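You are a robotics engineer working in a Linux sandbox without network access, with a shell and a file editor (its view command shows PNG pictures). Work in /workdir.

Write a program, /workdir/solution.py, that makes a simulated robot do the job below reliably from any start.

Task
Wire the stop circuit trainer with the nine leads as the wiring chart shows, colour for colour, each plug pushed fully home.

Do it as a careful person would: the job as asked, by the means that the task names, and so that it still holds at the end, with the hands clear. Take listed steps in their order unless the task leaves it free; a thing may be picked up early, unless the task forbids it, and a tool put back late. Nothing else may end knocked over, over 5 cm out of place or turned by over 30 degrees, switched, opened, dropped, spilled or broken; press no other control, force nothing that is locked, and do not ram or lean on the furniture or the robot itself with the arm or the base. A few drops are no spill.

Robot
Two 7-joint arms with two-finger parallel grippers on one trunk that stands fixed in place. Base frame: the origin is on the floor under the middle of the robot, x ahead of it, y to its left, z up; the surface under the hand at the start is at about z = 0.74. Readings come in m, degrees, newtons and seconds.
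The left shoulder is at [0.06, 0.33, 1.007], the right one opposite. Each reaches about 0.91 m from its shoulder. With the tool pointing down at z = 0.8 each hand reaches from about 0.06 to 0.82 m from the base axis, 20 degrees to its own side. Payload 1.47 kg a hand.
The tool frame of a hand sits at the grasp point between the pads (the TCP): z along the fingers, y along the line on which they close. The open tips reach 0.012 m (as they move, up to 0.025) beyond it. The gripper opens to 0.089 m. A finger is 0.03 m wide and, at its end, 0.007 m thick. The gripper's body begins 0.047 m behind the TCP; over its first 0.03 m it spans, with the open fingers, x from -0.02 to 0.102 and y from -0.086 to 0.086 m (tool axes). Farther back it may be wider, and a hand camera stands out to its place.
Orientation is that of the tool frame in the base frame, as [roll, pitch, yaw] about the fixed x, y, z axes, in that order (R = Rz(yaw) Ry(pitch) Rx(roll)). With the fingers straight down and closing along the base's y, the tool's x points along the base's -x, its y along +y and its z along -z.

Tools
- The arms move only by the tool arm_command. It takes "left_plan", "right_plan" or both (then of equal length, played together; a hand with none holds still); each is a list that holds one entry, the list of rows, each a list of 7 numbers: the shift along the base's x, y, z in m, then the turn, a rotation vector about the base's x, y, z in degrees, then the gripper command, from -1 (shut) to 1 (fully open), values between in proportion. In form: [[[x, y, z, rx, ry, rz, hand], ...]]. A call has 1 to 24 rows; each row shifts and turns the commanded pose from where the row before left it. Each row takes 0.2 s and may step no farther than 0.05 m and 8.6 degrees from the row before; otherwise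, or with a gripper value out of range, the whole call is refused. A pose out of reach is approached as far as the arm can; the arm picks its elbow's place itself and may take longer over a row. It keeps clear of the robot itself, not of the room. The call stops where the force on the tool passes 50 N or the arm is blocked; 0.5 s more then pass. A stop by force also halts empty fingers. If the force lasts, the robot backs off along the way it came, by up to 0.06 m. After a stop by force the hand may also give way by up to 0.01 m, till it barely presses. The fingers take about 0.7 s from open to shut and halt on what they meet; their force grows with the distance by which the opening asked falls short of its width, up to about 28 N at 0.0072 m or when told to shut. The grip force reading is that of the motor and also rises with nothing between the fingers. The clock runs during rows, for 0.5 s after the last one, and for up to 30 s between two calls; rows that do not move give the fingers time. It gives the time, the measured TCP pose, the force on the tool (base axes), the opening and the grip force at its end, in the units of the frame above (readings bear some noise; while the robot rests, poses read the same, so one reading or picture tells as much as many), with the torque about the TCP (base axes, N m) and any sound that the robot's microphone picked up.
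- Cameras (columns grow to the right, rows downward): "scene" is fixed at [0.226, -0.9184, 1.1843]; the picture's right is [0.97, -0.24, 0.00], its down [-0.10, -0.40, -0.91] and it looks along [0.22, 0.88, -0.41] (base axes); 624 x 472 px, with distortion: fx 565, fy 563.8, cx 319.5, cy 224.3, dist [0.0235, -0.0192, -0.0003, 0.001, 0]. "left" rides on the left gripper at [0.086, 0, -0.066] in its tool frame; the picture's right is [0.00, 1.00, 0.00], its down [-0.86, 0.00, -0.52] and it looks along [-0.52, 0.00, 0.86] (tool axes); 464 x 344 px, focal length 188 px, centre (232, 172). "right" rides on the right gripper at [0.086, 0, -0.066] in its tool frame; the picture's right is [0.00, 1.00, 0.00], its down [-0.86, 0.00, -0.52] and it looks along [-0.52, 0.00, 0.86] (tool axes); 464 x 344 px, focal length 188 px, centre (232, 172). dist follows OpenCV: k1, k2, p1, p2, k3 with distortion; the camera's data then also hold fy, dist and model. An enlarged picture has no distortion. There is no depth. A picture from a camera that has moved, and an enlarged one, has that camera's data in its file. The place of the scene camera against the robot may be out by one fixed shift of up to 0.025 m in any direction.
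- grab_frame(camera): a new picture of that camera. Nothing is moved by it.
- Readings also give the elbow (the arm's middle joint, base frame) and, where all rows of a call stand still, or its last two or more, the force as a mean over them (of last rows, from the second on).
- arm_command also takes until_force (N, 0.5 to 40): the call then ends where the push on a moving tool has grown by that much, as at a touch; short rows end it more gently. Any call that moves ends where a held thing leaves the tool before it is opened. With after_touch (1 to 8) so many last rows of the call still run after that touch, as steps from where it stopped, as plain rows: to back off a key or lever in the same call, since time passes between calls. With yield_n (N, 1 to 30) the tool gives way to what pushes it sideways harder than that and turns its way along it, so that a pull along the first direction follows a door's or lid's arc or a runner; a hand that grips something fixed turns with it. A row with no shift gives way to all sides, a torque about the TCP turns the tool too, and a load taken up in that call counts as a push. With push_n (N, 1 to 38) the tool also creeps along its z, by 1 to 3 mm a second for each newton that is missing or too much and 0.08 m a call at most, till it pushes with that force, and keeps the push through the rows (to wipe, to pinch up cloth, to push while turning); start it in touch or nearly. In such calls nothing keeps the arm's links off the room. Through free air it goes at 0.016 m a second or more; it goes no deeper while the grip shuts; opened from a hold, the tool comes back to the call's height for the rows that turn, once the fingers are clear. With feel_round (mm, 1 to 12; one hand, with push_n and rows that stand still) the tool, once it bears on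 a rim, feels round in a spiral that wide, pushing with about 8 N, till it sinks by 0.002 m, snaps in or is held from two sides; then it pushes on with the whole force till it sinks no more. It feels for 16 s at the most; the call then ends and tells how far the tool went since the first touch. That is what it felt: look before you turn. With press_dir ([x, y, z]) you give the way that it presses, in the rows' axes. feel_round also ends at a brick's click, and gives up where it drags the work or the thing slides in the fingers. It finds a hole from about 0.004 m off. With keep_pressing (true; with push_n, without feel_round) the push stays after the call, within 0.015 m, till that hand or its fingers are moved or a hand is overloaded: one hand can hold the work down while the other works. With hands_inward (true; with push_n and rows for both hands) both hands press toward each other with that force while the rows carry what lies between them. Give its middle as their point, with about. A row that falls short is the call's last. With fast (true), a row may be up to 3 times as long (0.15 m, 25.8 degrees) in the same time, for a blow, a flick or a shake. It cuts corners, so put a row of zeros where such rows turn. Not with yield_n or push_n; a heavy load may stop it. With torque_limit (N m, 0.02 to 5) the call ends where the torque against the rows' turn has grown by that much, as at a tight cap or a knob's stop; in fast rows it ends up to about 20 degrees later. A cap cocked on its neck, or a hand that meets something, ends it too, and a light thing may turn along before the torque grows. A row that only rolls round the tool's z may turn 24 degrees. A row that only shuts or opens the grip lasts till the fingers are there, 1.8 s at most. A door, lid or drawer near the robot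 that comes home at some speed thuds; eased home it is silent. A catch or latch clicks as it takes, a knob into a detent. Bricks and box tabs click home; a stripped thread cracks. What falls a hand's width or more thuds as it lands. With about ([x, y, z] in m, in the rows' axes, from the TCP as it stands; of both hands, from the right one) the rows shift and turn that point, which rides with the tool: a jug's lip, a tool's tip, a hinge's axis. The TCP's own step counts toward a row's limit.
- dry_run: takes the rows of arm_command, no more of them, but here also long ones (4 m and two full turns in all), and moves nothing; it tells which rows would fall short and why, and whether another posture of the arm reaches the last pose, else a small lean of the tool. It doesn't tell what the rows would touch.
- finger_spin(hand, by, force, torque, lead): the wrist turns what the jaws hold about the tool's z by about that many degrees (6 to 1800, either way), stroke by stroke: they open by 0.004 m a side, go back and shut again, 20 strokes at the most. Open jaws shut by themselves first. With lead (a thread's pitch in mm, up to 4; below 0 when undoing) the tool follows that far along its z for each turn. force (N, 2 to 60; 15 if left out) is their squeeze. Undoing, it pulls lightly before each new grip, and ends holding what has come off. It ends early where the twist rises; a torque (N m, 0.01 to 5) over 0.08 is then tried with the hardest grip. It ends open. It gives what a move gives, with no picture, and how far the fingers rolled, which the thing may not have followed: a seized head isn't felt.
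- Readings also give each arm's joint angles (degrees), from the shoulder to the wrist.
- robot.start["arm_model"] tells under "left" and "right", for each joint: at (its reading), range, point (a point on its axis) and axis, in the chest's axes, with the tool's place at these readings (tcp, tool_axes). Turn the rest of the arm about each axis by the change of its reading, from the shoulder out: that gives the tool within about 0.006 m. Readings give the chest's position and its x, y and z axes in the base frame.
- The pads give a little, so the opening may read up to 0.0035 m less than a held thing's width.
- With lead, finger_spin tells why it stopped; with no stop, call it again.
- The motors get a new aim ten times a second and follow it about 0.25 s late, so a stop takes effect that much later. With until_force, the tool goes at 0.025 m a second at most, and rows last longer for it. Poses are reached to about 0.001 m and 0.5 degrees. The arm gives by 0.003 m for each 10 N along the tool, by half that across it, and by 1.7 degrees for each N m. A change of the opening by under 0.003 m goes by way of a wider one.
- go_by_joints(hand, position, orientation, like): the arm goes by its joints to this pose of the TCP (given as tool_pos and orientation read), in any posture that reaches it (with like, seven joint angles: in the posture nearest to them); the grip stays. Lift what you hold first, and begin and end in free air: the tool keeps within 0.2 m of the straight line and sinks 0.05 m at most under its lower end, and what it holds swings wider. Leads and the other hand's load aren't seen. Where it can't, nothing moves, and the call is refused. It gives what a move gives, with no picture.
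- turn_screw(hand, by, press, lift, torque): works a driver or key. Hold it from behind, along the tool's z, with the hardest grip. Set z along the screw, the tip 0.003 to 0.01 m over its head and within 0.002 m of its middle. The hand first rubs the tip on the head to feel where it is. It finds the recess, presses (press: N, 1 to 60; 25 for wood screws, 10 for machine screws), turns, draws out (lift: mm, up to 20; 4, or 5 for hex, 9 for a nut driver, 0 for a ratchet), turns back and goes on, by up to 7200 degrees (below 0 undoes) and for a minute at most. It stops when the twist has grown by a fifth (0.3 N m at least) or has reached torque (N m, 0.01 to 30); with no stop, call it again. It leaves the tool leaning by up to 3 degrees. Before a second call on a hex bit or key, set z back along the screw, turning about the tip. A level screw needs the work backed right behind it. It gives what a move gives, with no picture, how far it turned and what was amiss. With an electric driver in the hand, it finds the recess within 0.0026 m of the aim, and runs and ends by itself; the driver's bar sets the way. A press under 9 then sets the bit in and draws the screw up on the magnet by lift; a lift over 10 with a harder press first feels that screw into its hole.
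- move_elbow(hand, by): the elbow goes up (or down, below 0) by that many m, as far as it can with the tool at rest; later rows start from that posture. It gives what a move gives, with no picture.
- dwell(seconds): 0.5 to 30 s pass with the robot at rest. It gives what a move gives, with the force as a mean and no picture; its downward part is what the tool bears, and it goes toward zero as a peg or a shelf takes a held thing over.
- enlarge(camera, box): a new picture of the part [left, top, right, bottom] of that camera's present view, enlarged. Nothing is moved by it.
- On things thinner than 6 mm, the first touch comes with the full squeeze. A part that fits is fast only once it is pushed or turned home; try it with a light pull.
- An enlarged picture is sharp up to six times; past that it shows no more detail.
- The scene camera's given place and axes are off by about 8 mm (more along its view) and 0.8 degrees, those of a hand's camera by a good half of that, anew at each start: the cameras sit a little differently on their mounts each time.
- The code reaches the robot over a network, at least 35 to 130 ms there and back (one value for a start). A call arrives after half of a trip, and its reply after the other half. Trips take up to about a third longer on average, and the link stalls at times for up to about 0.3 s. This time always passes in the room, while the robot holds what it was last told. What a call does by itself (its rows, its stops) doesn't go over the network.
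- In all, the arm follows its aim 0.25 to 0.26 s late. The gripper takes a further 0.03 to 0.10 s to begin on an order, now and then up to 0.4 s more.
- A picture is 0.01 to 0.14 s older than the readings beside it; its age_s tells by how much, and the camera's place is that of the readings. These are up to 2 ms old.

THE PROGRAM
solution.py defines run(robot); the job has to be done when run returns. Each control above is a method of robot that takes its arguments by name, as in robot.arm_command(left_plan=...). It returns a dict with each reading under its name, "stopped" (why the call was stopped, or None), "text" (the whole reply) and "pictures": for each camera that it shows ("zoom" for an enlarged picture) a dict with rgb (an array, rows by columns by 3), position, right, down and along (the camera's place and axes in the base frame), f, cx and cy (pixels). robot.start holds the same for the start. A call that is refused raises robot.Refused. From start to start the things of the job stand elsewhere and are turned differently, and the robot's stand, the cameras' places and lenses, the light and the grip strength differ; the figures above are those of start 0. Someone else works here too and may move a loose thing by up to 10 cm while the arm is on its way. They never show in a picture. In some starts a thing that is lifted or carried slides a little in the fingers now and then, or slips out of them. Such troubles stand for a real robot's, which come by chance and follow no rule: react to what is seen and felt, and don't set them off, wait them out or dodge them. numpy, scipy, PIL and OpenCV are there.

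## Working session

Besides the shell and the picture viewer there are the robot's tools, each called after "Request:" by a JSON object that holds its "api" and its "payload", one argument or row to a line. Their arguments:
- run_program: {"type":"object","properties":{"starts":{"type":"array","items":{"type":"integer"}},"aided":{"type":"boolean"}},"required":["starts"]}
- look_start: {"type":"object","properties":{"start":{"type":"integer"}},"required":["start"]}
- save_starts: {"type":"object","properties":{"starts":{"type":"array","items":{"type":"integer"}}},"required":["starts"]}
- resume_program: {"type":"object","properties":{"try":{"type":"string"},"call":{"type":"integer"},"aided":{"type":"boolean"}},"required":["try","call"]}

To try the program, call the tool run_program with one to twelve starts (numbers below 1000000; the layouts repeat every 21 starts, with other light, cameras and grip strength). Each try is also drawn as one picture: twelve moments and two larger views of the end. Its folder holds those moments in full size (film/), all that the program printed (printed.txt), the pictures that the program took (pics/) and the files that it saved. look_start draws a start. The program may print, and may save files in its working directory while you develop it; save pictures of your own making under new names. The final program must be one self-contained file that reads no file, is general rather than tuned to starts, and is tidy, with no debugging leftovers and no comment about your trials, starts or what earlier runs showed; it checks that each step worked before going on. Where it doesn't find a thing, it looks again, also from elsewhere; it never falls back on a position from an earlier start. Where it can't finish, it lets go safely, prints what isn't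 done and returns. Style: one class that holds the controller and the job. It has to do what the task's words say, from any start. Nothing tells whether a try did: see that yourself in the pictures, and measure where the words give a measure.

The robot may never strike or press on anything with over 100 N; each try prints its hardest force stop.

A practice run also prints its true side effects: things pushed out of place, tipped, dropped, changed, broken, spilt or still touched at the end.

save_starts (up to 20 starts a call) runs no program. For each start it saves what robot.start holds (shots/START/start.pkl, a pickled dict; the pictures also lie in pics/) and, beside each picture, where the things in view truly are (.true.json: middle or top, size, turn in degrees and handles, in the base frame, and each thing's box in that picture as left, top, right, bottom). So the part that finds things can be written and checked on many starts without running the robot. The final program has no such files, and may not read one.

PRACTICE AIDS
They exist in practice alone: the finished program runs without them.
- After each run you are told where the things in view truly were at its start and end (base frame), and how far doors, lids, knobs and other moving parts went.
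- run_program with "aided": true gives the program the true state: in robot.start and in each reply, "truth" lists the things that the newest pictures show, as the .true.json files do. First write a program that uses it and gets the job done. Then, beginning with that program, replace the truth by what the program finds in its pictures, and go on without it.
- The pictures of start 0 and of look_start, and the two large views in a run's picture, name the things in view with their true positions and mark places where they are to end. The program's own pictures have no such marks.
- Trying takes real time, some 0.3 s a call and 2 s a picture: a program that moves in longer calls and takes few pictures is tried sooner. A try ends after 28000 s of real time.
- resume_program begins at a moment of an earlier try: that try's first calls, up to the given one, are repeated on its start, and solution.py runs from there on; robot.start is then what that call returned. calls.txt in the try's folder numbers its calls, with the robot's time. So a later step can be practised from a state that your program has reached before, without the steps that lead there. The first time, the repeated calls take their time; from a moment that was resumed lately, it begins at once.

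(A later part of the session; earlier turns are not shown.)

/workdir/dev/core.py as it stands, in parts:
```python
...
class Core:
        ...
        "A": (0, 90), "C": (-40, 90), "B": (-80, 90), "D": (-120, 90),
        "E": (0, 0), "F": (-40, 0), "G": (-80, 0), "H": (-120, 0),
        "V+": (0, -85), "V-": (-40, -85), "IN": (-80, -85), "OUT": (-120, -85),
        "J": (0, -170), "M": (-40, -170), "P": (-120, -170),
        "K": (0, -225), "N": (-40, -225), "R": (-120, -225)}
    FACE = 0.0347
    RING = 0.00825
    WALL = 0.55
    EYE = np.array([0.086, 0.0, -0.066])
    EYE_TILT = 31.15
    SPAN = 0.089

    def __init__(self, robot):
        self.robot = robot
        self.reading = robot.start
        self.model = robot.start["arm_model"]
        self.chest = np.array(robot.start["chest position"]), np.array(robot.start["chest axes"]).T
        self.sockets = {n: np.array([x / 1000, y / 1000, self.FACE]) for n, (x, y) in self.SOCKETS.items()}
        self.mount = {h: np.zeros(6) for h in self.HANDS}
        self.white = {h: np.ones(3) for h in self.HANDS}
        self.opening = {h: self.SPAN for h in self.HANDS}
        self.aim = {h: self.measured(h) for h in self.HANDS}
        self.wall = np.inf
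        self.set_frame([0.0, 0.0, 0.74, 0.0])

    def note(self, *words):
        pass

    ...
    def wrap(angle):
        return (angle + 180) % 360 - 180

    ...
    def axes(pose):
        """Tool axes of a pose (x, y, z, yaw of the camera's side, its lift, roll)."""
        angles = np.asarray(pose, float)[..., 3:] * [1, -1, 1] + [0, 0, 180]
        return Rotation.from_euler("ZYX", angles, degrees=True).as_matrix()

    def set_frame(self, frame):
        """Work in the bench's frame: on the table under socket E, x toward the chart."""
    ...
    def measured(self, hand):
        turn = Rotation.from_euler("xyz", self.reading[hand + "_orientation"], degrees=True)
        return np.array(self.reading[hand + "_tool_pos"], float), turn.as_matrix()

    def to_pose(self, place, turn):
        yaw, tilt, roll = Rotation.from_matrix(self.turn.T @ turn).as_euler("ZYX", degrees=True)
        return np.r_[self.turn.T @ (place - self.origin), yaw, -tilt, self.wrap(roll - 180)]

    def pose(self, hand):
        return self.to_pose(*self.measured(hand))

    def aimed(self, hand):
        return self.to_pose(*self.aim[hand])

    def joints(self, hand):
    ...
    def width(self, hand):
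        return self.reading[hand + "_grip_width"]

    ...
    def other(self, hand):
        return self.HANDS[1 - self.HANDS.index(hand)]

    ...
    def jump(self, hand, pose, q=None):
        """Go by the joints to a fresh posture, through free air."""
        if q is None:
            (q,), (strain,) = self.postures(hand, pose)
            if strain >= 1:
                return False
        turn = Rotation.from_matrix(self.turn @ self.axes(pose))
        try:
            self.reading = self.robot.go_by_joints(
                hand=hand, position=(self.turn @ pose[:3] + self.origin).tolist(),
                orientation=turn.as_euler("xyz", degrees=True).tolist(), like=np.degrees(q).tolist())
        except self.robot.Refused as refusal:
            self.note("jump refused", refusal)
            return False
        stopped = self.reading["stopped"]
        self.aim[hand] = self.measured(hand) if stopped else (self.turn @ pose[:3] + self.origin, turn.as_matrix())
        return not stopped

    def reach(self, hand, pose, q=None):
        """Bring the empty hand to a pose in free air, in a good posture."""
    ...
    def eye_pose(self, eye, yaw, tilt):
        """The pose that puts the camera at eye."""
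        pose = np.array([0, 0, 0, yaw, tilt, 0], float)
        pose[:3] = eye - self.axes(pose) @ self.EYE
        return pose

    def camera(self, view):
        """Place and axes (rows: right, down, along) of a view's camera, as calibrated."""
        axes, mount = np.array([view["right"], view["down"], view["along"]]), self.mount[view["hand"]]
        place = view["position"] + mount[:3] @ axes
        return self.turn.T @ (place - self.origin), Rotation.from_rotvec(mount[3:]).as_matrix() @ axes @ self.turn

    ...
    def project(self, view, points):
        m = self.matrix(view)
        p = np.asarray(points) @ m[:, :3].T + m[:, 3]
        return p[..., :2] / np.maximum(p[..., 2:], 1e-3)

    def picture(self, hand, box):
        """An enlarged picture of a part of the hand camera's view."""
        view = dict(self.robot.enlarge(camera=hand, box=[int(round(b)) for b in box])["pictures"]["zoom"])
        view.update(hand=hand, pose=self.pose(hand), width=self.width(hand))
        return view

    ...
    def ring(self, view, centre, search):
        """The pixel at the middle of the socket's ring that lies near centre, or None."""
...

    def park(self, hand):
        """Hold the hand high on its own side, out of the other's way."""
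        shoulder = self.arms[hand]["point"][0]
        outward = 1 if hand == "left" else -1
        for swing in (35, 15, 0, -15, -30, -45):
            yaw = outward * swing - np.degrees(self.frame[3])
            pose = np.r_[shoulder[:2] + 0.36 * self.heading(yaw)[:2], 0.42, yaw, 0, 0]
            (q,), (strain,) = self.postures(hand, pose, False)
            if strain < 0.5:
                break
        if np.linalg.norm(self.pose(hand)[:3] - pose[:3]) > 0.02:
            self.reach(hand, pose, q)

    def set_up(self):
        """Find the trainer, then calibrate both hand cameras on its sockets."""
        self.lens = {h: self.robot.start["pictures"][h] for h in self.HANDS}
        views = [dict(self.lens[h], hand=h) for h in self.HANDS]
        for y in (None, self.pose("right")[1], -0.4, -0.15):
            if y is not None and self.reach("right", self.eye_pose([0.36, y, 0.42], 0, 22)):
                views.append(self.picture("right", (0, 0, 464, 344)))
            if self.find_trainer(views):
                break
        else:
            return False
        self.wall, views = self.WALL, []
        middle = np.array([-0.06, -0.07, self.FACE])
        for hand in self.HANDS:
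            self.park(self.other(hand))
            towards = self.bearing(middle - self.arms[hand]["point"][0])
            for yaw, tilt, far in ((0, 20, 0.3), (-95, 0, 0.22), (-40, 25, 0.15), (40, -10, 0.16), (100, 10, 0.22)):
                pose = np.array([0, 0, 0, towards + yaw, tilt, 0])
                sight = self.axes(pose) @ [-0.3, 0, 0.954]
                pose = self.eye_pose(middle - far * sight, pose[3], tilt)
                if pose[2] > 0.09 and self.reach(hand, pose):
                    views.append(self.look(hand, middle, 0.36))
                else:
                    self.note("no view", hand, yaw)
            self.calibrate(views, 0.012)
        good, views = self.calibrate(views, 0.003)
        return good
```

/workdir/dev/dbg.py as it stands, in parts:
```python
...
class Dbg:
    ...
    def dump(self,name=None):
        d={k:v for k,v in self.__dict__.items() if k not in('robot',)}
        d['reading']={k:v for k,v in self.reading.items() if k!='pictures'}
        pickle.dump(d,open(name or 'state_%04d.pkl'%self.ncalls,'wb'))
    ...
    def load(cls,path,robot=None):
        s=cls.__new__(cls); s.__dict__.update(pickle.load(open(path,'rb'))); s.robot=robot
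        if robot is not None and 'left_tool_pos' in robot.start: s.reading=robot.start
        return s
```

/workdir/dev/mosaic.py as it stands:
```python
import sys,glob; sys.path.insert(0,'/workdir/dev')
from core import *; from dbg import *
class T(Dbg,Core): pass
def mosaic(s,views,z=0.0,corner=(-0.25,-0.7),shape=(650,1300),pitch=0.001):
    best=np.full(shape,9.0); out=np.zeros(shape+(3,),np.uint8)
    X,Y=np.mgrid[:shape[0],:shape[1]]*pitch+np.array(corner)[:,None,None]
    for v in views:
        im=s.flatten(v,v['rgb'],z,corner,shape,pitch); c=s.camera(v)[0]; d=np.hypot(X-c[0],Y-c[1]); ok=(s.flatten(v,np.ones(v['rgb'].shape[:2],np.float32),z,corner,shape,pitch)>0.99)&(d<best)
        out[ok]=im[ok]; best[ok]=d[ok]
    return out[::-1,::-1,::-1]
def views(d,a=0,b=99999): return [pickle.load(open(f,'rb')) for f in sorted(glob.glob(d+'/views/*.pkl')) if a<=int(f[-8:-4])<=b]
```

View /tmp/m.png

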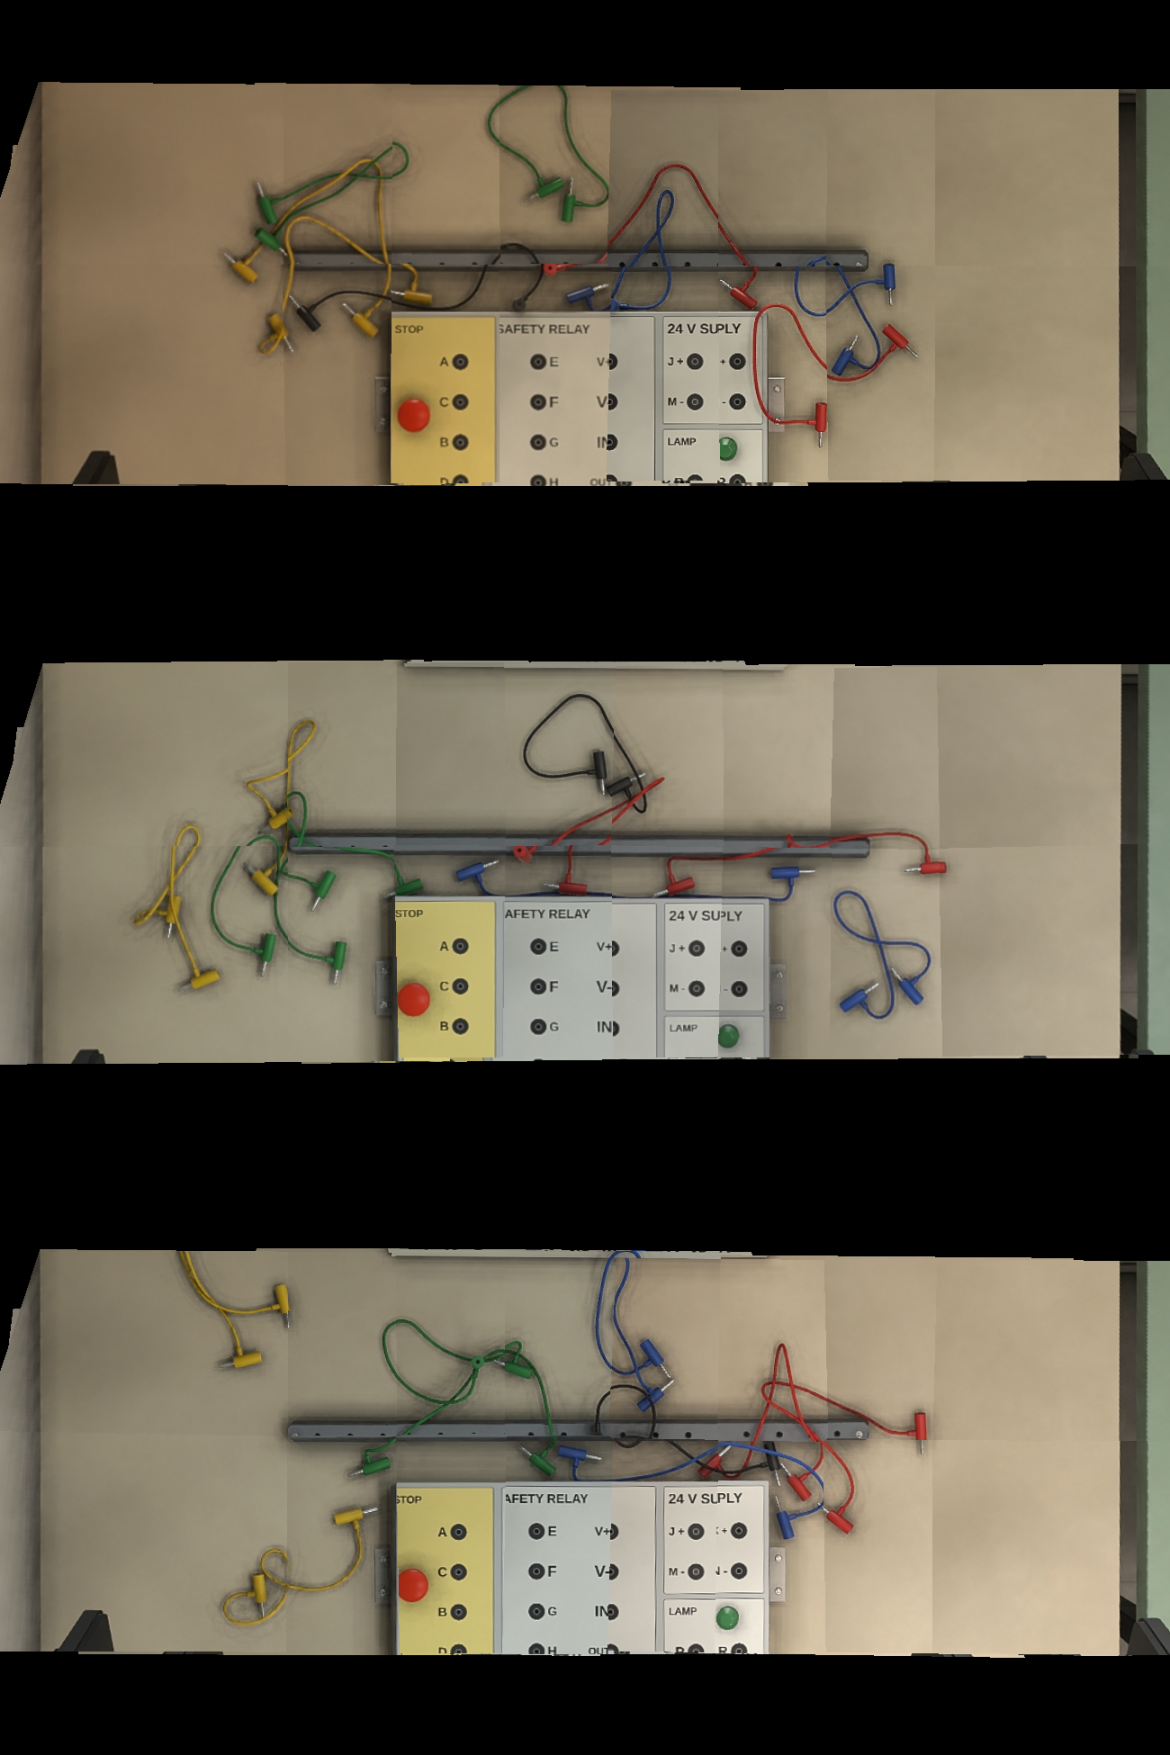

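```bash
cd /workdir; cat > /tmp/t.py <<'EOF'
import sys; sys.path.insert(0,'/workdir/dev')
from mosaic import *
for st in (0,10,13):
    d=f'runs/007_start{st}'; s=T.load(d+'/setup.pkl'); n=s.ncalls; V=views(d)
    places = np.array(list(s.sockets.values())); frame=s.frame.copy(); m0=dict(s.mount)
    for hand in s.HANDS:
      for sel in ('cal','all'):
        s.mount=dict(m0); s.set_frame(frame)
        vs=[v for v in V if v['hand']==hand and (sel=='all' or v['call']<=n) and v['f']>200]
        found = [[(p, s.ring(v, p, 0.004)) for p in places] for v in vs]
        found = [(v, np.array([p for p, u in f if u is not None]), np.array([u for _, u in f if u is not None])) for v, f in zip(vs, found) if sum(u is not None for _, u in f) >= 3]
        for ex in (0,1):
          def misses(x):
            s.mount[hand]=x[:6]; s.origin, s.turn = frame[:3] + x[6:9], Rotation.from_euler("zyx", [frame[3] + x[9],x[10]*ex,x[11]*ex]).as_matrix()
            return np.concatenate([(s.project(dict(v,f=v['f']*(1+x[12]*ex)), p) - u).ravel() * np.linalg.norm(p[0] - s.camera(v)[0]) / v["f"] for v, p, u in found]+[x*0.01])*1000
          r=optimize.least_squares(misses,np.r_[m0[hand],np.zeros(7)],loss='soft_l1',f_scale=0.3,x_scale=0.01)
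          print(st,hand,sel,len(found),'med %.2f rms %.2f'%(np.median(abs(r.fun)),r.fun.std()),(r.x*1e3).round(1))
EOF
python3 /tmp/t.py
```

```text
0 left cal 3 med 0.10 rms 0.15 [ -3.7   0.   -2.7   6.8  14.7 -13.7   0.7  -1.1  -1.8 -12.1   0.    0.    0. ]
0 left cal 3 med 0.06 rms 0.12 [-3.9  0.3 -2.1  6.8 12.4 -7.5  0.3 -0.7 -1.1 -5.5 -3.2 -0.8 -5.4]
0 left all 9 med 0.13 rms 0.25 [-4.2 -0.7 -2.8  9.8 10.5 -3.6 -0.  -0.4 -1.9 -1.1  0.   0.   0. ]
0 left all 9 med 0.11 rms 0.23 [-4.1 -0.3 -2.1  8.8 10.9 -3.8  0.  -0.4 -1.4 -1.3 -2.1 -1.2 -4.4]
0 right cal 3 med 0.03 rms 0.07 [ 0.8  1.5  2.8  3.4  2.   5.1  0.8  0.5  0.5 -1.1  0.   0.   0. ]
0 right cal 3 med 0.03 rms 0.05 [ 0.8  1.5  2.4  3.2  1.8  4.7  0.8  0.5  0.3 -1.3  0.3 -1.1  2.1]
0 right all 8 med 0.14 rms 0.22 [ 0.7  0.4  4.4  5.   1.1  5.9  0.6  0.8 -1.2  0.5  0.   0.   0. ]
0 right all 8 med 0.11 rms 0.22 [ 0.8  0.1  3.4  5.6  1.8  5.9  0.6  0.8 -1.5  0.4  0.9  0.2  5.1]
10 left cal 4 med 0.05 rms 0.09 [ 1.  -4.3 -4.7 -2.6  5.6  3.1  1.3  0.  -0.4 -7.3  0.   0.   0. ]
10 left cal 4 med 0.05 rms 0.08 [ 1.  -4.2 -4.9 -3.   5.7  1.5  1.4 -0.1 -0.5 -8.9 -0.4 -1.2  1.4]
10 left all 9 med 0.08 rms 0.13 [ 1.1 -4.4 -4.5 -2.7  5.6  3.9  1.2  0.  -0.5 -6.6  0.   0.   0. ]
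10 left all 9 med 0.07 rms 0.12 [ 1.  -4.5 -4.7 -2.6  5.4  3.7  1.3  0.  -0.7 -6.6 -0.1 -0.7  1.2]
10 right cal 4 med 0.07 rms 0.13 [ 1.7 -5.1  2.8 -3.3 -0.1 -3.8  0.1 -0.6 -1.6 -8.1  0.   0.   0. ]
10 right cal 4 med 0.07 rms 0.10 [  1.7  -5.7   3.   -1.7   1.3  -8.5   0.4  -0.9  -2.2 -12.9  -0.   -2.3   0.5]
10 right all 9 med 0.09 rms 0.14 [ 1.7 -5.3  3.1 -3.  -0.6 -2.5 -0.1 -0.5 -1.9 -6.5  0.   0.   0. ]
10 right all 9 med 0.08 rms 0.14 [ 1.7 -5.5  3.  -2.7 -0.5 -2.5 -0.1 -0.5 -2.1 -6.5 -0.1 -0.5  1. ]
13 left cal 3 med 0.06 rms 0.08 [-0.8  3.9 -8.8 -0.1  1.5  5.6 -0.4  0.7  0.6 10.7  0.   0.   0. ]
13 left cal 3 med 0.03 rms 0.06 [-1.1  3.7 -8.6  0.6 -1.8 13.6 -1.   1.1  0.5 19.2 -0.5 -2.1 -1.3]
13 left all 9 med 0.08 rms 0.16 [-0.4  3.3 -8.4  1.4  4.2  1.   0.   0.4  0.   5.3  0.   0.   0. ]
13 left all 9 med 0.07 rms 0.16 [-0.5  3.  -9.1  2.1  3.7  1.   0.   0.4 -0.2  5.4 -0.7 -0.1  3.6]
13 right cal 4 med 0.07 rms 0.10 [-4.2  3.8  3.1  2.6 -5.6 -5.6 -1.7  0.4 -0.7  9.3  0.   0.   0. ]
13 right cal 4 med 0.05 rms 0.08 [-4.3  3.7  3.1  2.8 -5.4 -7.7 -1.5  0.3 -0.8  7.3 -1.1 -1.8  0.3]
13 right all 9 med 0.10 rms 0.12 [-4.1  3.8  3.1  2.5 -3.7 -9.4 -1.4  0.2 -0.8  4.8  0.   0.   0. ]
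13 right all 9 med 0.09 rms 0.12 [-4.1  3.8  3.2  2.6 -4.  -9.6 -1.4  0.2 -0.8  4.8 -0.5 -0.8 -0.6]
```

```bash
cd /workdir; python3 - <<'EOF'
s=open('dev/core.py').read()
s=s.replace('''        self.mount = {h: np.zeros(6) for h in self.HANDS}
        self.white = {h: np.ones(3) for h in self.HANDS}
''','''        self.mount = {h: np.zeros(9) for h in self.HANDS}
        self.bias = {h: np.zeros(3) for h in self.HANDS}
''')
s=s.replace('''    def to_pose(self, place, turn):
        yaw, tilt, roll = Rotation.from_matrix(self.turn.T @ turn).as_euler("ZYX", degrees=True)
        return np.r_[self.turn.T @ (place - self.origin), yaw, -tilt, self.wrap(roll - 180)]

    def pose(self, hand):
        return self.to_pose(*self.measured(hand))

    def aimed(self, hand):
        return self.to_pose(*self.aim[hand])
''','''    def to_pose(self, hand, place, turn):
        yaw, tilt, roll = Rotation.from_matrix(self.turn.T @ turn).as_euler("ZYX", degrees=True)
        return np.r_[self.turn.T @ (place + self.bias[hand] - self.origin), yaw, -tilt, self.wrap(roll - 180)]

    def pose(self, hand):
        return self.to_pose(hand, *self.measured(hand))

    def aimed(self, hand):
        return self.to_pose(hand, *self.aim[hand])
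''')
s=s.replace('''        turn = Rotation.from_matrix(self.turn @ self.axes(pose))
        try:
            self.reading = self.robot.go_by_joints(
                hand=hand, position=(self.turn @ pose[:3] + self.origin).tolist(),
                orientation=turn.as_euler("xyz", degrees=True).tolist(), like=np.degrees(q).tolist())''','''        place = self.turn @ pose[:3] + self.origin - self.bias[hand]
        turn = Rotation.from_matrix(self.turn @ self.axes(pose))
        try:
            self.reading = self.robot.go_by_joints(
                hand=hand, position=place.tolist(), orientation=turn.as_euler("xyz", degrees=True).tolist(),
                like=np.degrees(q).tolist())''').replace("(self.turn @ pose[:3] + self.origin, turn.as_matrix())","(place, turn.as_matrix())")
s=s.replace('''        place = view["position"] + mount[:3] @ axes
        return self.turn.T @ (place - self.origin), Rotation.from_rotvec(mount[3:]).as_matrix() @ axes @ self.turn''','''        place = view["position"] + mount[:3] @ axes + mount[6:]
        return self.turn.T @ (place - self.origin), Rotation.from_rotvec(mount[3:6]).as_matrix() @ axes @ self.turn''')
s=s.replace("view.update(hand=hand, pose=self.pose(hand), width=self.width(hand))","view.update(hand=hand, tool=self.measured(hand), width=self.width(hand))")
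a=s.index("        def misses(x):"); b=s.index("    def park(")
s=s[:a]+'''        def misses(x):
            self.mount = dict(zip(self.HANDS, x[:18].reshape(2, 9)))
            self.origin, self.turn = frame[:3] + x[18:21], Rotation.from_euler("z", frame[3] + x[21]).as_matrix()
            seen = [(self.project(v, p) - u).ravel() * np.linalg.norm(p[0] - self.camera(v)[0]) / v["f"] for v, p, u in found]
            return np.concatenate(seen + [x[:18] * np.tile([0.03] * 3 + [0.015] * 3 + [0.1] * 3, 2)]) * 1000

        fit = optimize.least_squares(misses, np.r_[self.mount["left"], self.mount["right"], np.zeros(4)],
                                     loss="soft_l1", f_scale=0.2, x_scale=0.01)
        error = np.median(np.abs(misses(fit.x)[:-18])) if found else np.inf
        self.set_frame(frame + fit.x[18:])
        for hand in self.HANDS:
            shifts = [v["position"] - v["tool"][1] @ self.EYE - v["tool"][0] for v in views if v["hand"] == hand]
            self.bias[hand] = self.mount[hand][6:] + np.mean(shifts or [np.zeros(3)], 0)
        self.note("calibrated", [len(p) for _, p, _ in found], error, self.frame, self.mount, self.bias)
        return error < 0.4, [v for v, _, _ in found]

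'''+s[b:]
s=s.replace("((0, 20, 0.3), (-95, 0, 0.22), (-40, 25, 0.15), (40, -10, 0.16), (100, 10, 0.22))","((0, 15, 0.32), (-110, -18, 0.27), (-55, 25, 0.22), (0, -15, 0.2), (55, 5, 0.2), (110, -18, 0.27))")
s=s.replace("EYE = np.array([0.086, 0.0, -0.066])","EYE = np.array([0.0862, 0.0, -0.0658])")
open('dev/core.py','w').write(s)
EOF
cat > solution.py <<'EOF'
import sys; sys.path.insert(0,'/workdir/dev')
from core import *; from dbg import *
class T(Dbg,Core): pass
def run(robot):
    s=T(robot); s.note('T0',time.time())
    ok=s.set_up(); s.note('setup',ok); s.dump('setup.pkl')
    for hand,ys in (('right',(-0.5,-0.38,-0.26,-0.14)),('left',(-0.02,0.1,0.22,0.34))):
        s.park(s.other(hand))
        for k,y in enumerate(ys):
            for x in ((0.0,0.19) if k%2==0 else (0.19,0.0)):
                eye=np.array([x,y,0.33])
                if s.reach(hand,s.eye_pose(eye,0,13 if x<0.1 else 11)): s.picture(hand,(80,0,384,225))
                else: s.note('unreachable',hand,eye)
    s.dump('end.pkl'); s.note('T1',time.time())
EOF
```

```text
(no output)
```

Request:
{"api": "run_program", "payload": {
  "starts": [1,2,3,4,5,6,7,8,9,11,14,15]
}}

```text
start 1: the program ran to its end; ended at 88 s after 60 calls; force stops 0; side effects: none; picture: runs/008_start1/film.png
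truly, at the start (base frame, m): yellow lead middle [0.659, 0.391, 0.746]; yellow plug middle [0.785, 0.367, 0.746], turned -55.0 degrees; yellow plug middle [0.577, 0.285, 0.746], turned 4.0 degrees; yellow lead middle [0.616, 0.322, 0.751]; yellow plug middle [0.545, 0.416, 0.746], turned 83.0 degrees; yellow plug middle [0.554, 0.339, 0.746], turned 82.0 degrees; green lead middle [0.672, 0.37, 0.752]; green plug middle [0.747, 0.459, 0.746], turned 80.0 degrees; green plug middle [0.639, 0.408, 0.745], turned -62.0 degrees; green lead middle [0.75, 0.067, 0.753]; green plug middle [0.694, 0.145, 0.768], turned -90.0 degrees; green plug middle [0.66, 0.003, 0.747], turned -52.0 degrees; black lead middle [0.695, -0.092, 0.758]; black plug middle [0.644, 0.04, 0.747], turned -5.0 degrees; black plug middle [0.638, -0.186, 0.747], turned -93.0 degrees; blue lead middle [0.67, 0.096, 0.765]
truly, at the end (base frame, m): yellow lead middle [0.659, 0.391, 0.746]; yellow plug middle [0.785, 0.367, 0.746], turned -55.0 degrees; yellow plug middle [0.577, 0.285, 0.746], turned 4.0 degrees; yellow lead middle [0.616, 0.322, 0.751]; yellow plug middle [0.545, 0.416, 0.746], turned 83.0 degrees; yellow plug middle [0.554, 0.339, 0.746], turned 82.0 degrees; green lead middle [0.672, 0.37, 0.752]; green plug middle [0.747, 0.459, 0.746], turned 80.0 degrees; green plug middle [0.639, 0.408, 0.745], turned -62.0 degrees; green lead middle [0.75, 0.067, 0.753]; green plug middle [0.694, 0.145, 0.768], turned -90.0 degrees; green plug middle [0.66, 0.003, 0.747], turned -52.0 degrees; black lead middle [0.695, -0.092, 0.758]; black plug middle [0.644, 0.04, 0.747], turned -5.0 degrees; black plug middle [0.638, -0.186, 0.747], turned -93.0 degrees; blue lead middle [0.67, 0.096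, 0.765]

start 2: the program ran to its end; ended at 78 s after 59 calls; force stops 0; side effects: none; picture: runs/008_start2/film.png
truly, at the start (base frame, m): yellow lead middle [0.667, 0.289, 0.749]; yellow plug middle [0.589, 0.228, 0.746], turned -146.0 degrees; yellow plug middle [0.64, 0.205, 0.746], turned -85.0 degrees; yellow lead middle [0.529, 0.183, 0.758]; yellow plug middle [0.427, 0.195, 0.746], turned 160.0 degrees; yellow plug middle [0.453, 0.15, 0.746], turned -133.0 degrees; green lead middle [0.483, 0.066, 0.746]; green plug middle [0.503, -0.11, 0.745], turned -11.0 degrees; green plug middle [0.486, 0.233, 0.746], turned 10.0 degrees; green lead middle [0.581, 0.016, 0.754]; green plug middle [0.504, -0.016, 0.747], turned -156.0 degrees; green plug middle [0.544, -0.038, 0.768], turned -87.0 degrees; black lead middle [0.532, -0.208, 0.764]; black plug middle [0.545, -0.073, 0.768], turned -90.0 degrees; black plug middle [0.49, -0.347, 0.747], turned 145.0 degrees; blue lead middle [0.54, -0.149, 0.763]
truly, at the end (base frame, m): yellow lead middle [0.667, 0.289, 0.749]; yellow plug middle [0.589, 0.228, 0.746], turned -146.0 degrees; yellow plug middle [0.64, 0.205, 0.746], turned -85.0 degrees; yellow lead middle [0.529, 0.183, 0.758]; yellow plug middle [0.427, 0.195, 0.746], turned 160.0 degrees; yellow plug middle [0.453, 0.15, 0.746], turned -133.0 degrees; green lead middle [0.483, 0.066, 0.746]; green plug middle [0.503, -0.11, 0.745], turned -11.0 degrees; green plug middle [0.486, 0.233, 0.746], turned 10.0 degrees; green lead middle [0.581, 0.016, 0.754]; green plug middle [0.504, -0.016, 0.747], turned -156.0 degrees; green plug middle [0.544, -0.038, 0.768], turned -87.0 degrees; black lead middle [0.532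, -0.208, 0.764]; black plug middle [0.545, -0.073, 0.768], turned -90.0 degrees; black plug middle [0.49, -0.347, 0.747], turned 145.0 degrees; blue lead middle [0.54, -0.149, 0.763]

start 3: the program ran to its end; ended at 83 s after 59 calls; force stops 0; side effects: none; picture: runs/008_start3/film.png
truly, at the start (base frame, m): yellow lead middle [0.616, 0.187, 0.756]; yellow plug middle [0.526, 0.181, 0.747], turned -30.0 degrees; yellow plug middle [0.634, 0.233, 0.746], turned -48.0 degrees; yellow lead middle [0.65, 0.162, 0.75]; yellow plug middle [0.635, 0.271, 0.747], turned 44.0 degrees; yellow plug middle [0.555, 0.042, 0.747], turned -3.0 degrees; green lead middle [0.572, 0.168, 0.762]; green plug middle [0.507, 0.253, 0.745], turned -96.0 degrees; green plug middle [0.594, 0.029, 0.768], turned -90.0 degrees; green lead middle [0.615, 0.022, 0.754]; green plug middle [0.556, 0.099, 0.745], turned 3.0 degrees; green plug middle [0.594, -0.039, 0.768], turned -90.0 degrees; black lead middle [0.644, -0.052, 0.759]; black plug middle [0.554, -0.087, 0.747], turned -7.0 degrees; black plug middle [0.594, -0.107, 0.768], turned -90.0 degrees; blue lead middle [0.59, -0.189, 0.765]
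truly, at the end (base frame, m): yellow lead middle [0.616, 0.187, 0.756]; yellow plug middle [0.526, 0.181, 0.747], turned -30.0 degrees; yellow plug middle [0.634, 0.233, 0.746], turned -48.0 degrees; yellow lead middle [0.65, 0.162, 0.75]; yellow plug middle [0.635, 0.271, 0.747], turned 44.0 degrees; yellow plug middle [0.555, 0.042, 0.747], turned -3.0 degrees; green lead middle [0.572, 0.168, 0.762]; green plug middle [0.507, 0.253, 0.745], turned -96.0 degrees; green plug middle [0.594, 0.029, 0.768], turned -90.0 degrees; green lead middle [0.615, 0.022, 0.754]; green plug middle [0.556, 0.099, 0.745], turned 3.0 degrees; green plug middle [0.594, -0.039, 0.768], turned -90.0 degrees; black lead middle [0.644, -0.052, 0.759]; black plug middle [0.554, -0.087, 0.747], turned -7.0 degrees; black plug middle [0.594, -0.107, 0.768], turned -90.0 degrees; blue lead middle [0.59, -0.189, 0.765]

start 4: the program ran to its end; ended at 86 s after 59 calls; force stops 0; side effects: none; picture: runs/008_start4/film.png
truly, at the start (base frame, m): yellow lead middle [0.528, 0.392, 0.746]; yellow plug middle [0.514, 0.467, 0.746], turned -99.0 degrees; yellow plug middle [0.568, 0.45, 0.746], turned 169.0 degrees; yellow lead middle [0.41, 0.293, 0.764]; yellow plug middle [0.455, 0.39, 0.746], turned -61.0 degrees; yellow plug middle [0.467, 0.217, 0.746], turned 8.0 degrees; green lead middle [0.519, 0.168, 0.758]; green plug middle [0.45, 0.177, 0.747], turned 2.0 degrees; green plug middle [0.439, 0.073, 0.764], turned -33.0 degrees; green lead middle [0.5, 0.17, 0.76]; green plug middle [0.478, 0.113, 0.768], turned -49.0 degrees; green plug middle [0.465, 0.266, 0.746], turned 6.0 degrees; black lead middle [0.491, 0.263, 0.756]; black plug middle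 [0.393, 0.291, 0.746], turned 97.0 degrees; black plug middle [0.479, 0.328, 0.768], turned -77.0 degrees; blue lead middle [0.356, -0.258, 0.751]
truly, at the end (base frame, m): yellow lead middle [0.528, 0.392, 0.746]; yellow plug middle [0.514, 0.467, 0.746], turned -99.0 degrees; yellow plug middle [0.568, 0.45, 0.746], turned 169.0 degrees; yellow lead middle [0.41, 0.293, 0.764]; yellow plug middle [0.455, 0.39, 0.746], turned -61.0 degrees; yellow plug middle [0.467, 0.217, 0.746], turned 8.0 degrees; green lead middle [0.519, 0.168, 0.758]; green plug middle [0.45, 0.177, 0.747], turned 2.0 degrees; green plug middle [0.439, 0.073, 0.764], turned -33.0 degrees; green lead middle [0.5, 0.17, 0.76]; green plug middle [0.478, 0.113, 0.768], turned -49.0 degrees; green plug middle [0.465, 0.266, 0.746], turned 6.0 degrees; black lead middle [0.491, 0.263, 0.756]; black plug middle [0.393, 0.291, 0.746], turned 97.0 degrees; black plug middle [0.479, 0.328, 0.768], turned -77.0 degrees; blue lead middle [0.356, -0.258, 0.751]

start 5: the program ran to its end; ended at 77 s after 57 calls; force stops 0; side effects: none; picture: runs/008_start5/film.png
truly, at the start (base frame, m): yellow lead middle [0.459, 0.291, 0.746]; yellow plug middle [0.407, 0.254, 0.747], turned 79.0 degrees; yellow plug middle [0.362, 0.25, 0.747], turned 56.0 degrees; yellow lead middle [0.491, 0.078, 0.76]; yellow plug middle [0.445, 0.101, 0.745], turned -104.0 degrees; yellow plug middle [0.455, -0.034, 0.746], turned -16.0 degrees; green lead middle [0.51, 0.093, 0.762]; green plug middle [0.453, 0.234, 0.749], turned 126.0 degrees; green plug middle [0.455, 0.035, 0.746], turned 176.0 degrees; green lead middle [0.606, -0.071, 0.745]; green plug middle [0.572, -0.095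, 0.746], turned -141.0 degrees; green plug middle [0.562, -0.136, 0.746], turned 136.0 degrees; black lead middle [0.5, -0.088, 0.76]; black plug middle [0.454, -0.087, 0.746], turned 14.0 degrees; black plug middle [0.438, -0.125, 0.763], turned 5.0 degrees; blue lead middle [0.5, -0.31, 0.751]
truly, at the end (base frame, m): yellow lead middle [0.459, 0.291, 0.746]; yellow plug middle [0.407, 0.254, 0.747], turned 79.0 degrees; yellow plug middle [0.362, 0.25, 0.747], turned 56.0 degrees; yellow lead middle [0.491, 0.078, 0.76]; yellow plug middle [0.445, 0.101, 0.745], turned -104.0 degrees; yellow plug middle [0.455, -0.034, 0.746], turned -16.0 degrees; green lead middle [0.51, 0.093, 0.762]; green plug middle [0.453, 0.234, 0.749], turned 126.0 degrees; green plug middle [0.455, 0.035, 0.746], turned 176.0 degrees; green lead middle [0.606, -0.071, 0.745]; green plug middle [0.572, -0.095, 0.746], turned -141.0 degrees; green plug middle [0.562, -0.136, 0.746], turned 136.0 degrees; black lead middle [0.5, -0.088, 0.76]; black plug middle [0.454, -0.087, 0.746], turned 14.0 degrees; black plug middle [0.438, -0.125, 0.763], turned 5.0 degrees; blue lead middle [0.5, -0.31, 0.751]

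start 6: the program ran to its end; ended at 77 s after 59 calls; force stops 0; side effects: none; picture: runs/008_start6/film.png
truly, at the start (base frame, m): yellow lead middle [0.522, 0.264, 0.76]; yellow plug middle [0.46, 0.238, 0.745], turned -4.0 degrees; yellow plug middle [0.55, 0.327, 0.745], turned 175.0 degrees; yellow lead middle [0.416, 0.276, 0.746]; yellow plug middle [0.379, 0.232, 0.748], turned -158.0 degrees; yellow plug middle [0.374, 0.333, 0.747], turned 73.0 degrees; green lead middle [0.363, 0.406, 0.753]; green plug middle [0.294, 0.394, 0.745], turned 30.0 degrees; green plug middle [0.447, 0.33, 0.746], turned -113.0 degrees; green lead middle [0.483, 0.16, 0.762]; green plug middle [0.529, 0.287, 0.746], turned 69.0 degrees; green plug middle [0.45, 0.023, 0.746], turned 25.0 degrees; black lead middle [0.483, 0.021, 0.762]; black plug middle [0.463, 0.144, 0.747], turned -177.0 degrees; black plug middle [0.463, -0.091, 0.747], turned -173.0 degrees; blue lead middle [0.518, -0.146, 0.761]
truly, at the end (base frame, m): yellow lead middle [0.522, 0.264, 0.76]; yellow plug middle [0.46, 0.238, 0.745], turned -4.0 degrees; yellow plug middle [0.55, 0.327, 0.745], turned 175.0 degrees; yellow lead middle [0.416, 0.276, 0.746]; yellow plug middle [0.379, 0.232, 0.748], turned -158.0 degrees; yellow plug middle [0.374, 0.333, 0.747], turned 73.0 degrees; green lead middle [0.363, 0.406, 0.753]; green plug middle [0.294, 0.394, 0.745], turned 30.0 degrees; green plug middle [0.447, 0.33, 0.746], turned -113.0 degrees; green lead middle [0.483, 0.16, 0.762]; green plug middle [0.529, 0.287, 0.746], turned 69.0 degrees; green plug middle [0.45, 0.023, 0.746], turned 25.0 degrees; black lead middle [0.483, 0.021, 0.762]; black plug middle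 [0.463, 0.144, 0.747], turned -177.0 degrees; black plug middle [0.463, -0.091, 0.747], turned -173.0 degrees; blue lead middle [0.518, -0.146, 0.761]

start 7: the program ran to its end; ended at 83 s after 60 calls; force stops 0; side effects: none; picture: runs/008_start7/film.png
truly, at the start (base frame, m): yellow lead middle [0.651, 0.252, 0.757]; yellow plug middle [0.606, 0.256, 0.746], turned 28.0 degrees; yellow plug middle [0.605, 0.216, 0.747], turned -134.0 degrees; yellow lead middle [0.809, 0.296, 0.746]; yellow plug middle [0.853, 0.329, 0.747], turned -79.0 degrees; yellow plug middle [0.724, 0.265, 0.746], turned 132.0 degrees; green lead middle [0.651, 0.304, 0.754]; green plug middle [0.603, 0.141, 0.747], turned 62.0 degrees; green plug middle [0.66, 0.416, 0.747], turned 102.0 degrees; green lead middle [0.545, 0.369, 0.753]; green plug middle [0.59, 0.322, 0.746], turned -122.0 degrees; green plug middle [0.582, 0.298, 0.754], turned 130.0 degrees; black lead middle [0.674, -0.123, 0.756]; black plug middle [0.717, -0.261, 0.747], turned -160.0 degrees; black plug middle [0.602, 0.013, 0.75], turned 135.0 degrees; blue lead middle [0.549, -0.067, 0.777]
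truly, at the end (base frame, m): yellow lead middle [0.651, 0.252, 0.757]; yellow plug middle [0.606, 0.256, 0.746], turned 28.0 degrees; yellow plug middle [0.605, 0.216, 0.747], turned -134.0 degrees; yellow lead middle [0.809, 0.296, 0.746]; yellow plug middle [0.853, 0.329, 0.747], turned -79.0 degrees; yellow plug middle [0.724, 0.265, 0.746], turned 132.0 degrees; green lead middle [0.651, 0.304, 0.754]; green plug middle [0.603, 0.141, 0.747], turned 62.0 degrees; green plug middle [0.66, 0.416, 0.747], turned 102.0 degrees; green lead middle [0.545, 0.369, 0.753]; green plug middle [0.59, 0.322, 0.746], turned -122.0 degrees; green plug middle [0.582, 0.298, 0.754], turned 130.0 degrees; black lead middle [0.674, -0.123, 0.756]; black plug middle [0.717, -0.261, 0.747], turned -160.0 degrees; black plug middle [0.602, 0.013, 0.75], turned 135.0 degrees; blue lead middle [0.549, -0.067, 0.777]

start 8: the program ran to its end; ended at 83 s after 59 calls; force stops 0; side effects: none; picture: runs/008_start8/film.png
truly, at the start (base frame, m): yellow lead middle [0.546, 0.275, 0.747]; yellow plug middle [0.547, 0.269, 0.747], turned -105.0 degrees; yellow plug middle [0.487, 0.365, 0.745], turned 18.0 degrees; yellow lead middle [0.604, 0.208, 0.763]; yellow plug middle [0.645, 0.248, 0.746], turned -162.0 degrees; yellow plug middle [0.626, 0.276, 0.746], turned -46.0 degrees; green lead middle [0.635, 0.133, 0.762]; green plug middle [0.594, 0.063, 0.768], turned -90.0 degrees; green plug middle [0.558, 0.188, 0.747], turned -16.0 degrees; green lead middle [0.521, 0.046, 0.772]; green plug middle [0.554, -0.056, 0.748], turned 110.0 degrees; green plug middle [0.495, 0.141, 0.746], turned -81.0 degrees; black lead middle [0.656, -0.261, 0.748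]; black plug middle [0.553, -0.149, 0.747], turned 36.0 degrees; black plug middle [0.668, -0.416, 0.749], turned 161.0 degrees; blue lead middle [0.528, 0.091, 0.776]
truly, at the end (base frame, m): yellow lead middle [0.546, 0.275, 0.747]; yellow plug middle [0.547, 0.269, 0.747], turned -105.0 degrees; yellow plug middle [0.487, 0.365, 0.745], turned 18.0 degrees; yellow lead middle [0.604, 0.208, 0.763]; yellow plug middle [0.645, 0.248, 0.746], turned -162.0 degrees; yellow plug middle [0.626, 0.276, 0.746], turned -46.0 degrees; green lead middle [0.635, 0.133, 0.762]; green plug middle [0.594, 0.063, 0.768], turned -90.0 degrees; green plug middle [0.558, 0.188, 0.747], turned -16.0 degrees; green lead middle [0.521, 0.046, 0.772]; green plug middle [0.554, -0.056, 0.748], turned 110.0 degrees; green plug middle [0.495, 0.141, 0.746], turned -81.0 degrees; black lead middle [0.656, -0.261, 0.748]; black plug middle [0.553, -0.149, 0.747], turned 36.0 degrees; black plug middle [0.668, -0.416, 0.749], turned 161.0 degrees; blue lead middle [0.528, 0.091, 0.776]

start 9: the program ran to its end; ended at 78 s after 60 calls; force stops 0; side effects: none; picture: runs/008_start9/film.png
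truly, at the start (base frame, m): yellow lead middle [0.605, 0.238, 0.748]; yellow plug middle [0.559, 0.219, 0.747], turned 167.0 degrees; yellow plug middle [0.58, 0.147, 0.768], turned -99.0 degrees; yellow lead middle [0.475, 0.369, 0.744]; yellow plug middle [0.475, 0.312, 0.746], turned 175.0 degrees; yellow plug middle [0.599, 0.32, 0.746], turned -161.0 degrees; green lead middle [0.588, 0.066, 0.76]; green plug middle [0.551, 0.005, 0.746], turned 58.0 degrees; green plug middle [0.594, 0.079, 0.768], turned -90.0 degrees; green lead middle [0.56, 0.046, 0.751]; green plug middle [0.513, 0.204, 0.747], turned 1.0 degrees; green plug middle [0.561, -0.099, 0.748], turned -150.0 degrees; black lead middle [0.567, 0.059, 0.767]; black plug middle [0.557, 0.089, 0.747], turned -29.0 degrees; blue lead middle [0.651, -0.247, 0.755]; blue plug middle [0.646, -0.376, 0.748], turned -162.0 degrees
truly, at the end (base frame, m): yellow lead middle [0.605, 0.238, 0.748]; yellow plug middle [0.559, 0.219, 0.747], turned 167.0 degrees; yellow plug middle [0.58, 0.147, 0.768], turned -99.0 degrees; yellow lead middle [0.475, 0.369, 0.744]; yellow plug middle [0.475, 0.312, 0.746], turned 175.0 degrees; yellow plug middle [0.599, 0.32, 0.746], turned -161.0 degrees; green lead middle [0.588, 0.066, 0.76]; green plug middle [0.551, 0.005, 0.746], turned 58.0 degrees; green plug middle [0.594, 0.079, 0.768], turned -90.0 degrees; green lead middle [0.56, 0.046, 0.751]; green plug middle [0.513, 0.204, 0.747], turned 1.0 degrees; green plug middle [0.561, -0.099, 0.748], turned -150.0 degrees; black lead middle [0.567, 0.059, 0.767]; black plug middle [0.541, 0.159, 0.747], turned 5.0 degrees; black plug middle [0.557, 0.089, 0.747], turned -29.0 degrees; blue lead middle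 [0.651, -0.247, 0.755]

start 11: the program ran to its end; ended at 80 s after 60 calls; force stops 0; side effects: none; picture: runs/008_start11/film.png
truly, at the start (base frame, m): yellow lead middle [0.523, 0.397, 0.746]; yellow plug middle [0.452, 0.468, 0.746], turned 33.0 degrees; yellow plug middle [0.529, 0.418, 0.746], turned -83.0 degrees; yellow lead middle [0.423, 0.355, 0.747]; yellow plug middle [0.5, 0.26, 0.746], turned -12.0 degrees; yellow plug middle [0.471, 0.36, 0.745], turned -120.0 degrees; green lead middle [0.383, 0.266, 0.747]; green plug middle [0.295, 0.297, 0.746], turned 133.0 degrees; green plug middle [0.378, 0.324, 0.746], turned 54.0 degrees; green lead middle [0.484, 0.298, 0.756]; green plug middle [0.547, 0.369, 0.746], turned -168.0 degrees; green plug middle [0.497, 0.148, 0.747], turned 133.0 degrees; black lead middle [0.573, -0.094, 0.755]; black plug middle [0.503, -0.103, 0.747], turned -168.0 degrees; black plug middle [0.544, -0.007, 0.768], turned -90.0 degrees; blue lead middle [0.576, 0.021, 0.758]
truly, at the end (base frame, m): yellow lead middle [0.523, 0.397, 0.746]; yellow plug middle [0.452, 0.468, 0.746], turned 33.0 degrees; yellow plug middle [0.529, 0.418, 0.746], turned -83.0 degrees; yellow lead middle [0.423, 0.355, 0.747]; yellow plug middle [0.5, 0.26, 0.746], turned -12.0 degrees; yellow plug middle [0.471, 0.36, 0.745], turned -120.0 degrees; green lead middle [0.383, 0.266, 0.747]; green plug middle [0.295, 0.297, 0.746], turned 133.0 degrees; green plug middle [0.378, 0.324, 0.746], turned 54.0 degrees; green lead middle [0.484, 0.298, 0.756]; green plug middle [0.547, 0.369, 0.746], turned -168.0 degrees; green plug middle [0.497, 0.148, 0.747], turned 133.0 degrees; black lead middle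 [0.573, -0.094, 0.755]; black plug middle [0.503, -0.103, 0.747], turned -168.0 degrees; black plug middle [0.544, -0.007, 0.768], turned -90.0 degrees; blue lead middle [0.576, 0.021, 0.758]

start 14: the program ran to its end; ended at 84 s after 60 calls; force stops 0; side effects: none; picture: runs/008_start14/film.png
truly, at the start (base frame, m): yellow lead middle [0.482, 0.362, 0.747]; yellow plug middle [0.435, 0.377, 0.746], turned -7.0 degrees; yellow plug middle [0.472, 0.477, 0.746], turned 132.0 degrees; yellow lead middle [0.555, 0.303, 0.748]; yellow plug middle [0.498, 0.386, 0.746], turned 115.0 degrees; yellow plug middle [0.538, 0.377, 0.747], turned 6.0 degrees; green lead middle [0.683, 0.235, 0.749]; green plug middle [0.679, 0.373, 0.746], turned -12.0 degrees; green plug middle [0.573, 0.108, 0.761], turned -29.0 degrees; green lead middle [0.618, -0.076, 0.755]; green plug middle [0.558, -0.162, 0.747], turned -63.0 degrees; black lead middle [0.598, 0.076, 0.761]; black plug middle [0.555, 0.083, 0.746], turned 165.0 degrees; black plug middle [0.56, -0.019, 0.757], turned 27.0 degrees; blue lead middle [0.665, -0.003, 0.761]; blue plug middle [0.68, -0.026, 0.751], turned 103.0 degrees
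truly, at the end (base frame, m): yellow lead middle [0.482, 0.362, 0.747]; yellow plug middle [0.435, 0.377, 0.746], turned -7.0 degrees; yellow plug middle [0.472, 0.477, 0.746], turned 132.0 degrees; yellow lead middle [0.555, 0.303, 0.748]; yellow plug middle [0.498, 0.386, 0.746], turned 115.0 degrees; yellow plug middle [0.538, 0.377, 0.747], turned 6.0 degrees; green lead middle [0.683, 0.235, 0.749]; green plug middle [0.679, 0.373, 0.746], turned -12.0 degrees; green plug middle [0.573, 0.108, 0.761], turned -29.0 degrees; green lead middle [0.618, -0.076, 0.755]; green plug middle [0.542, 0.036, 0.747], turned 7.0 degrees; green plug middle [0.558, -0.162, 0.747], turned -63.0 degrees; black lead middle [0.598, 0.076, 0.761]; black plug middle [0.555, 0.083, 0.746], turned 165.0 degrees; black plug middle [0.56, -0.019, 0.757], turned 27.0 degrees; blue lead middle [0.665, -0.003, 0.761]

start 15: the program ran to its end; ended at 80 s after 59 calls; force stops 0; side effects: none; picture: runs/008_start15/film.png
truly, at the start (base frame, m): yellow lead middle [0.532, 0.276, 0.765]; yellow plug middle [0.459, 0.247, 0.746], turned 125.0 degrees; yellow plug middle [0.461, 0.296, 0.746], turned 36.0 degrees; yellow lead middle [0.691, 0.228, 0.748]; yellow plug middle [0.619, 0.281, 0.747], turned 60.0 degrees; yellow plug middle [0.594, 0.147, 0.768], turned -90.0 degrees; green lead middle [0.6, 0.119, 0.765]; green plug middle [0.549, 0.095, 0.745], turned -25.0 degrees; green lead middle [0.612, 0.181, 0.75]; green plug middle [0.62, 0.334, 0.746], turned -47.0 degrees; green plug middle [0.595, 0.012, 0.768], turned -89.0 degrees; black lead middle [0.605, -0.031, 0.763]; black plug middle [0.555, 0.03, 0.746], turned 24.0 degrees; blue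 lead middle [0.635, -0.334, 0.75]; blue plug middle [0.541, -0.323, 0.747], turned 16.0 degrees; blue plug middle [0.67, -0.419, 0.747], turned -134.0 degrees
truly, at the end (base frame, m): yellow lead middle [0.532, 0.276, 0.765]; yellow plug middle [0.459, 0.247, 0.746], turned 125.0 degrees; yellow plug middle [0.461, 0.296, 0.746], turned 36.0 degrees; yellow lead middle [0.691, 0.228, 0.748]; yellow plug middle [0.619, 0.281, 0.747], turned 60.0 degrees; yellow plug middle [0.594, 0.147, 0.768], turned -90.0 degrees; green lead middle [0.6, 0.119, 0.765]; green plug middle [0.549, 0.095, 0.745], turned -25.0 degrees; green plug middle [0.542, 0.159, 0.747], turned 6.0 degrees; green lead middle [0.612, 0.181, 0.75]; green plug middle [0.62, 0.334, 0.746], turned -47.0 degrees; green plug middle [0.595, 0.012, 0.768], turned -89.0 degrees; black lead middle [0.605, -0.031, 0.763]; black plug middle [0.544, -0.034, 0.749], turned 1.0 degrees; black plug middle [0.555, 0.03, 0.746], turned 24.0 degrees; blue lead middle [0.635, -0.334, 0.75]
```

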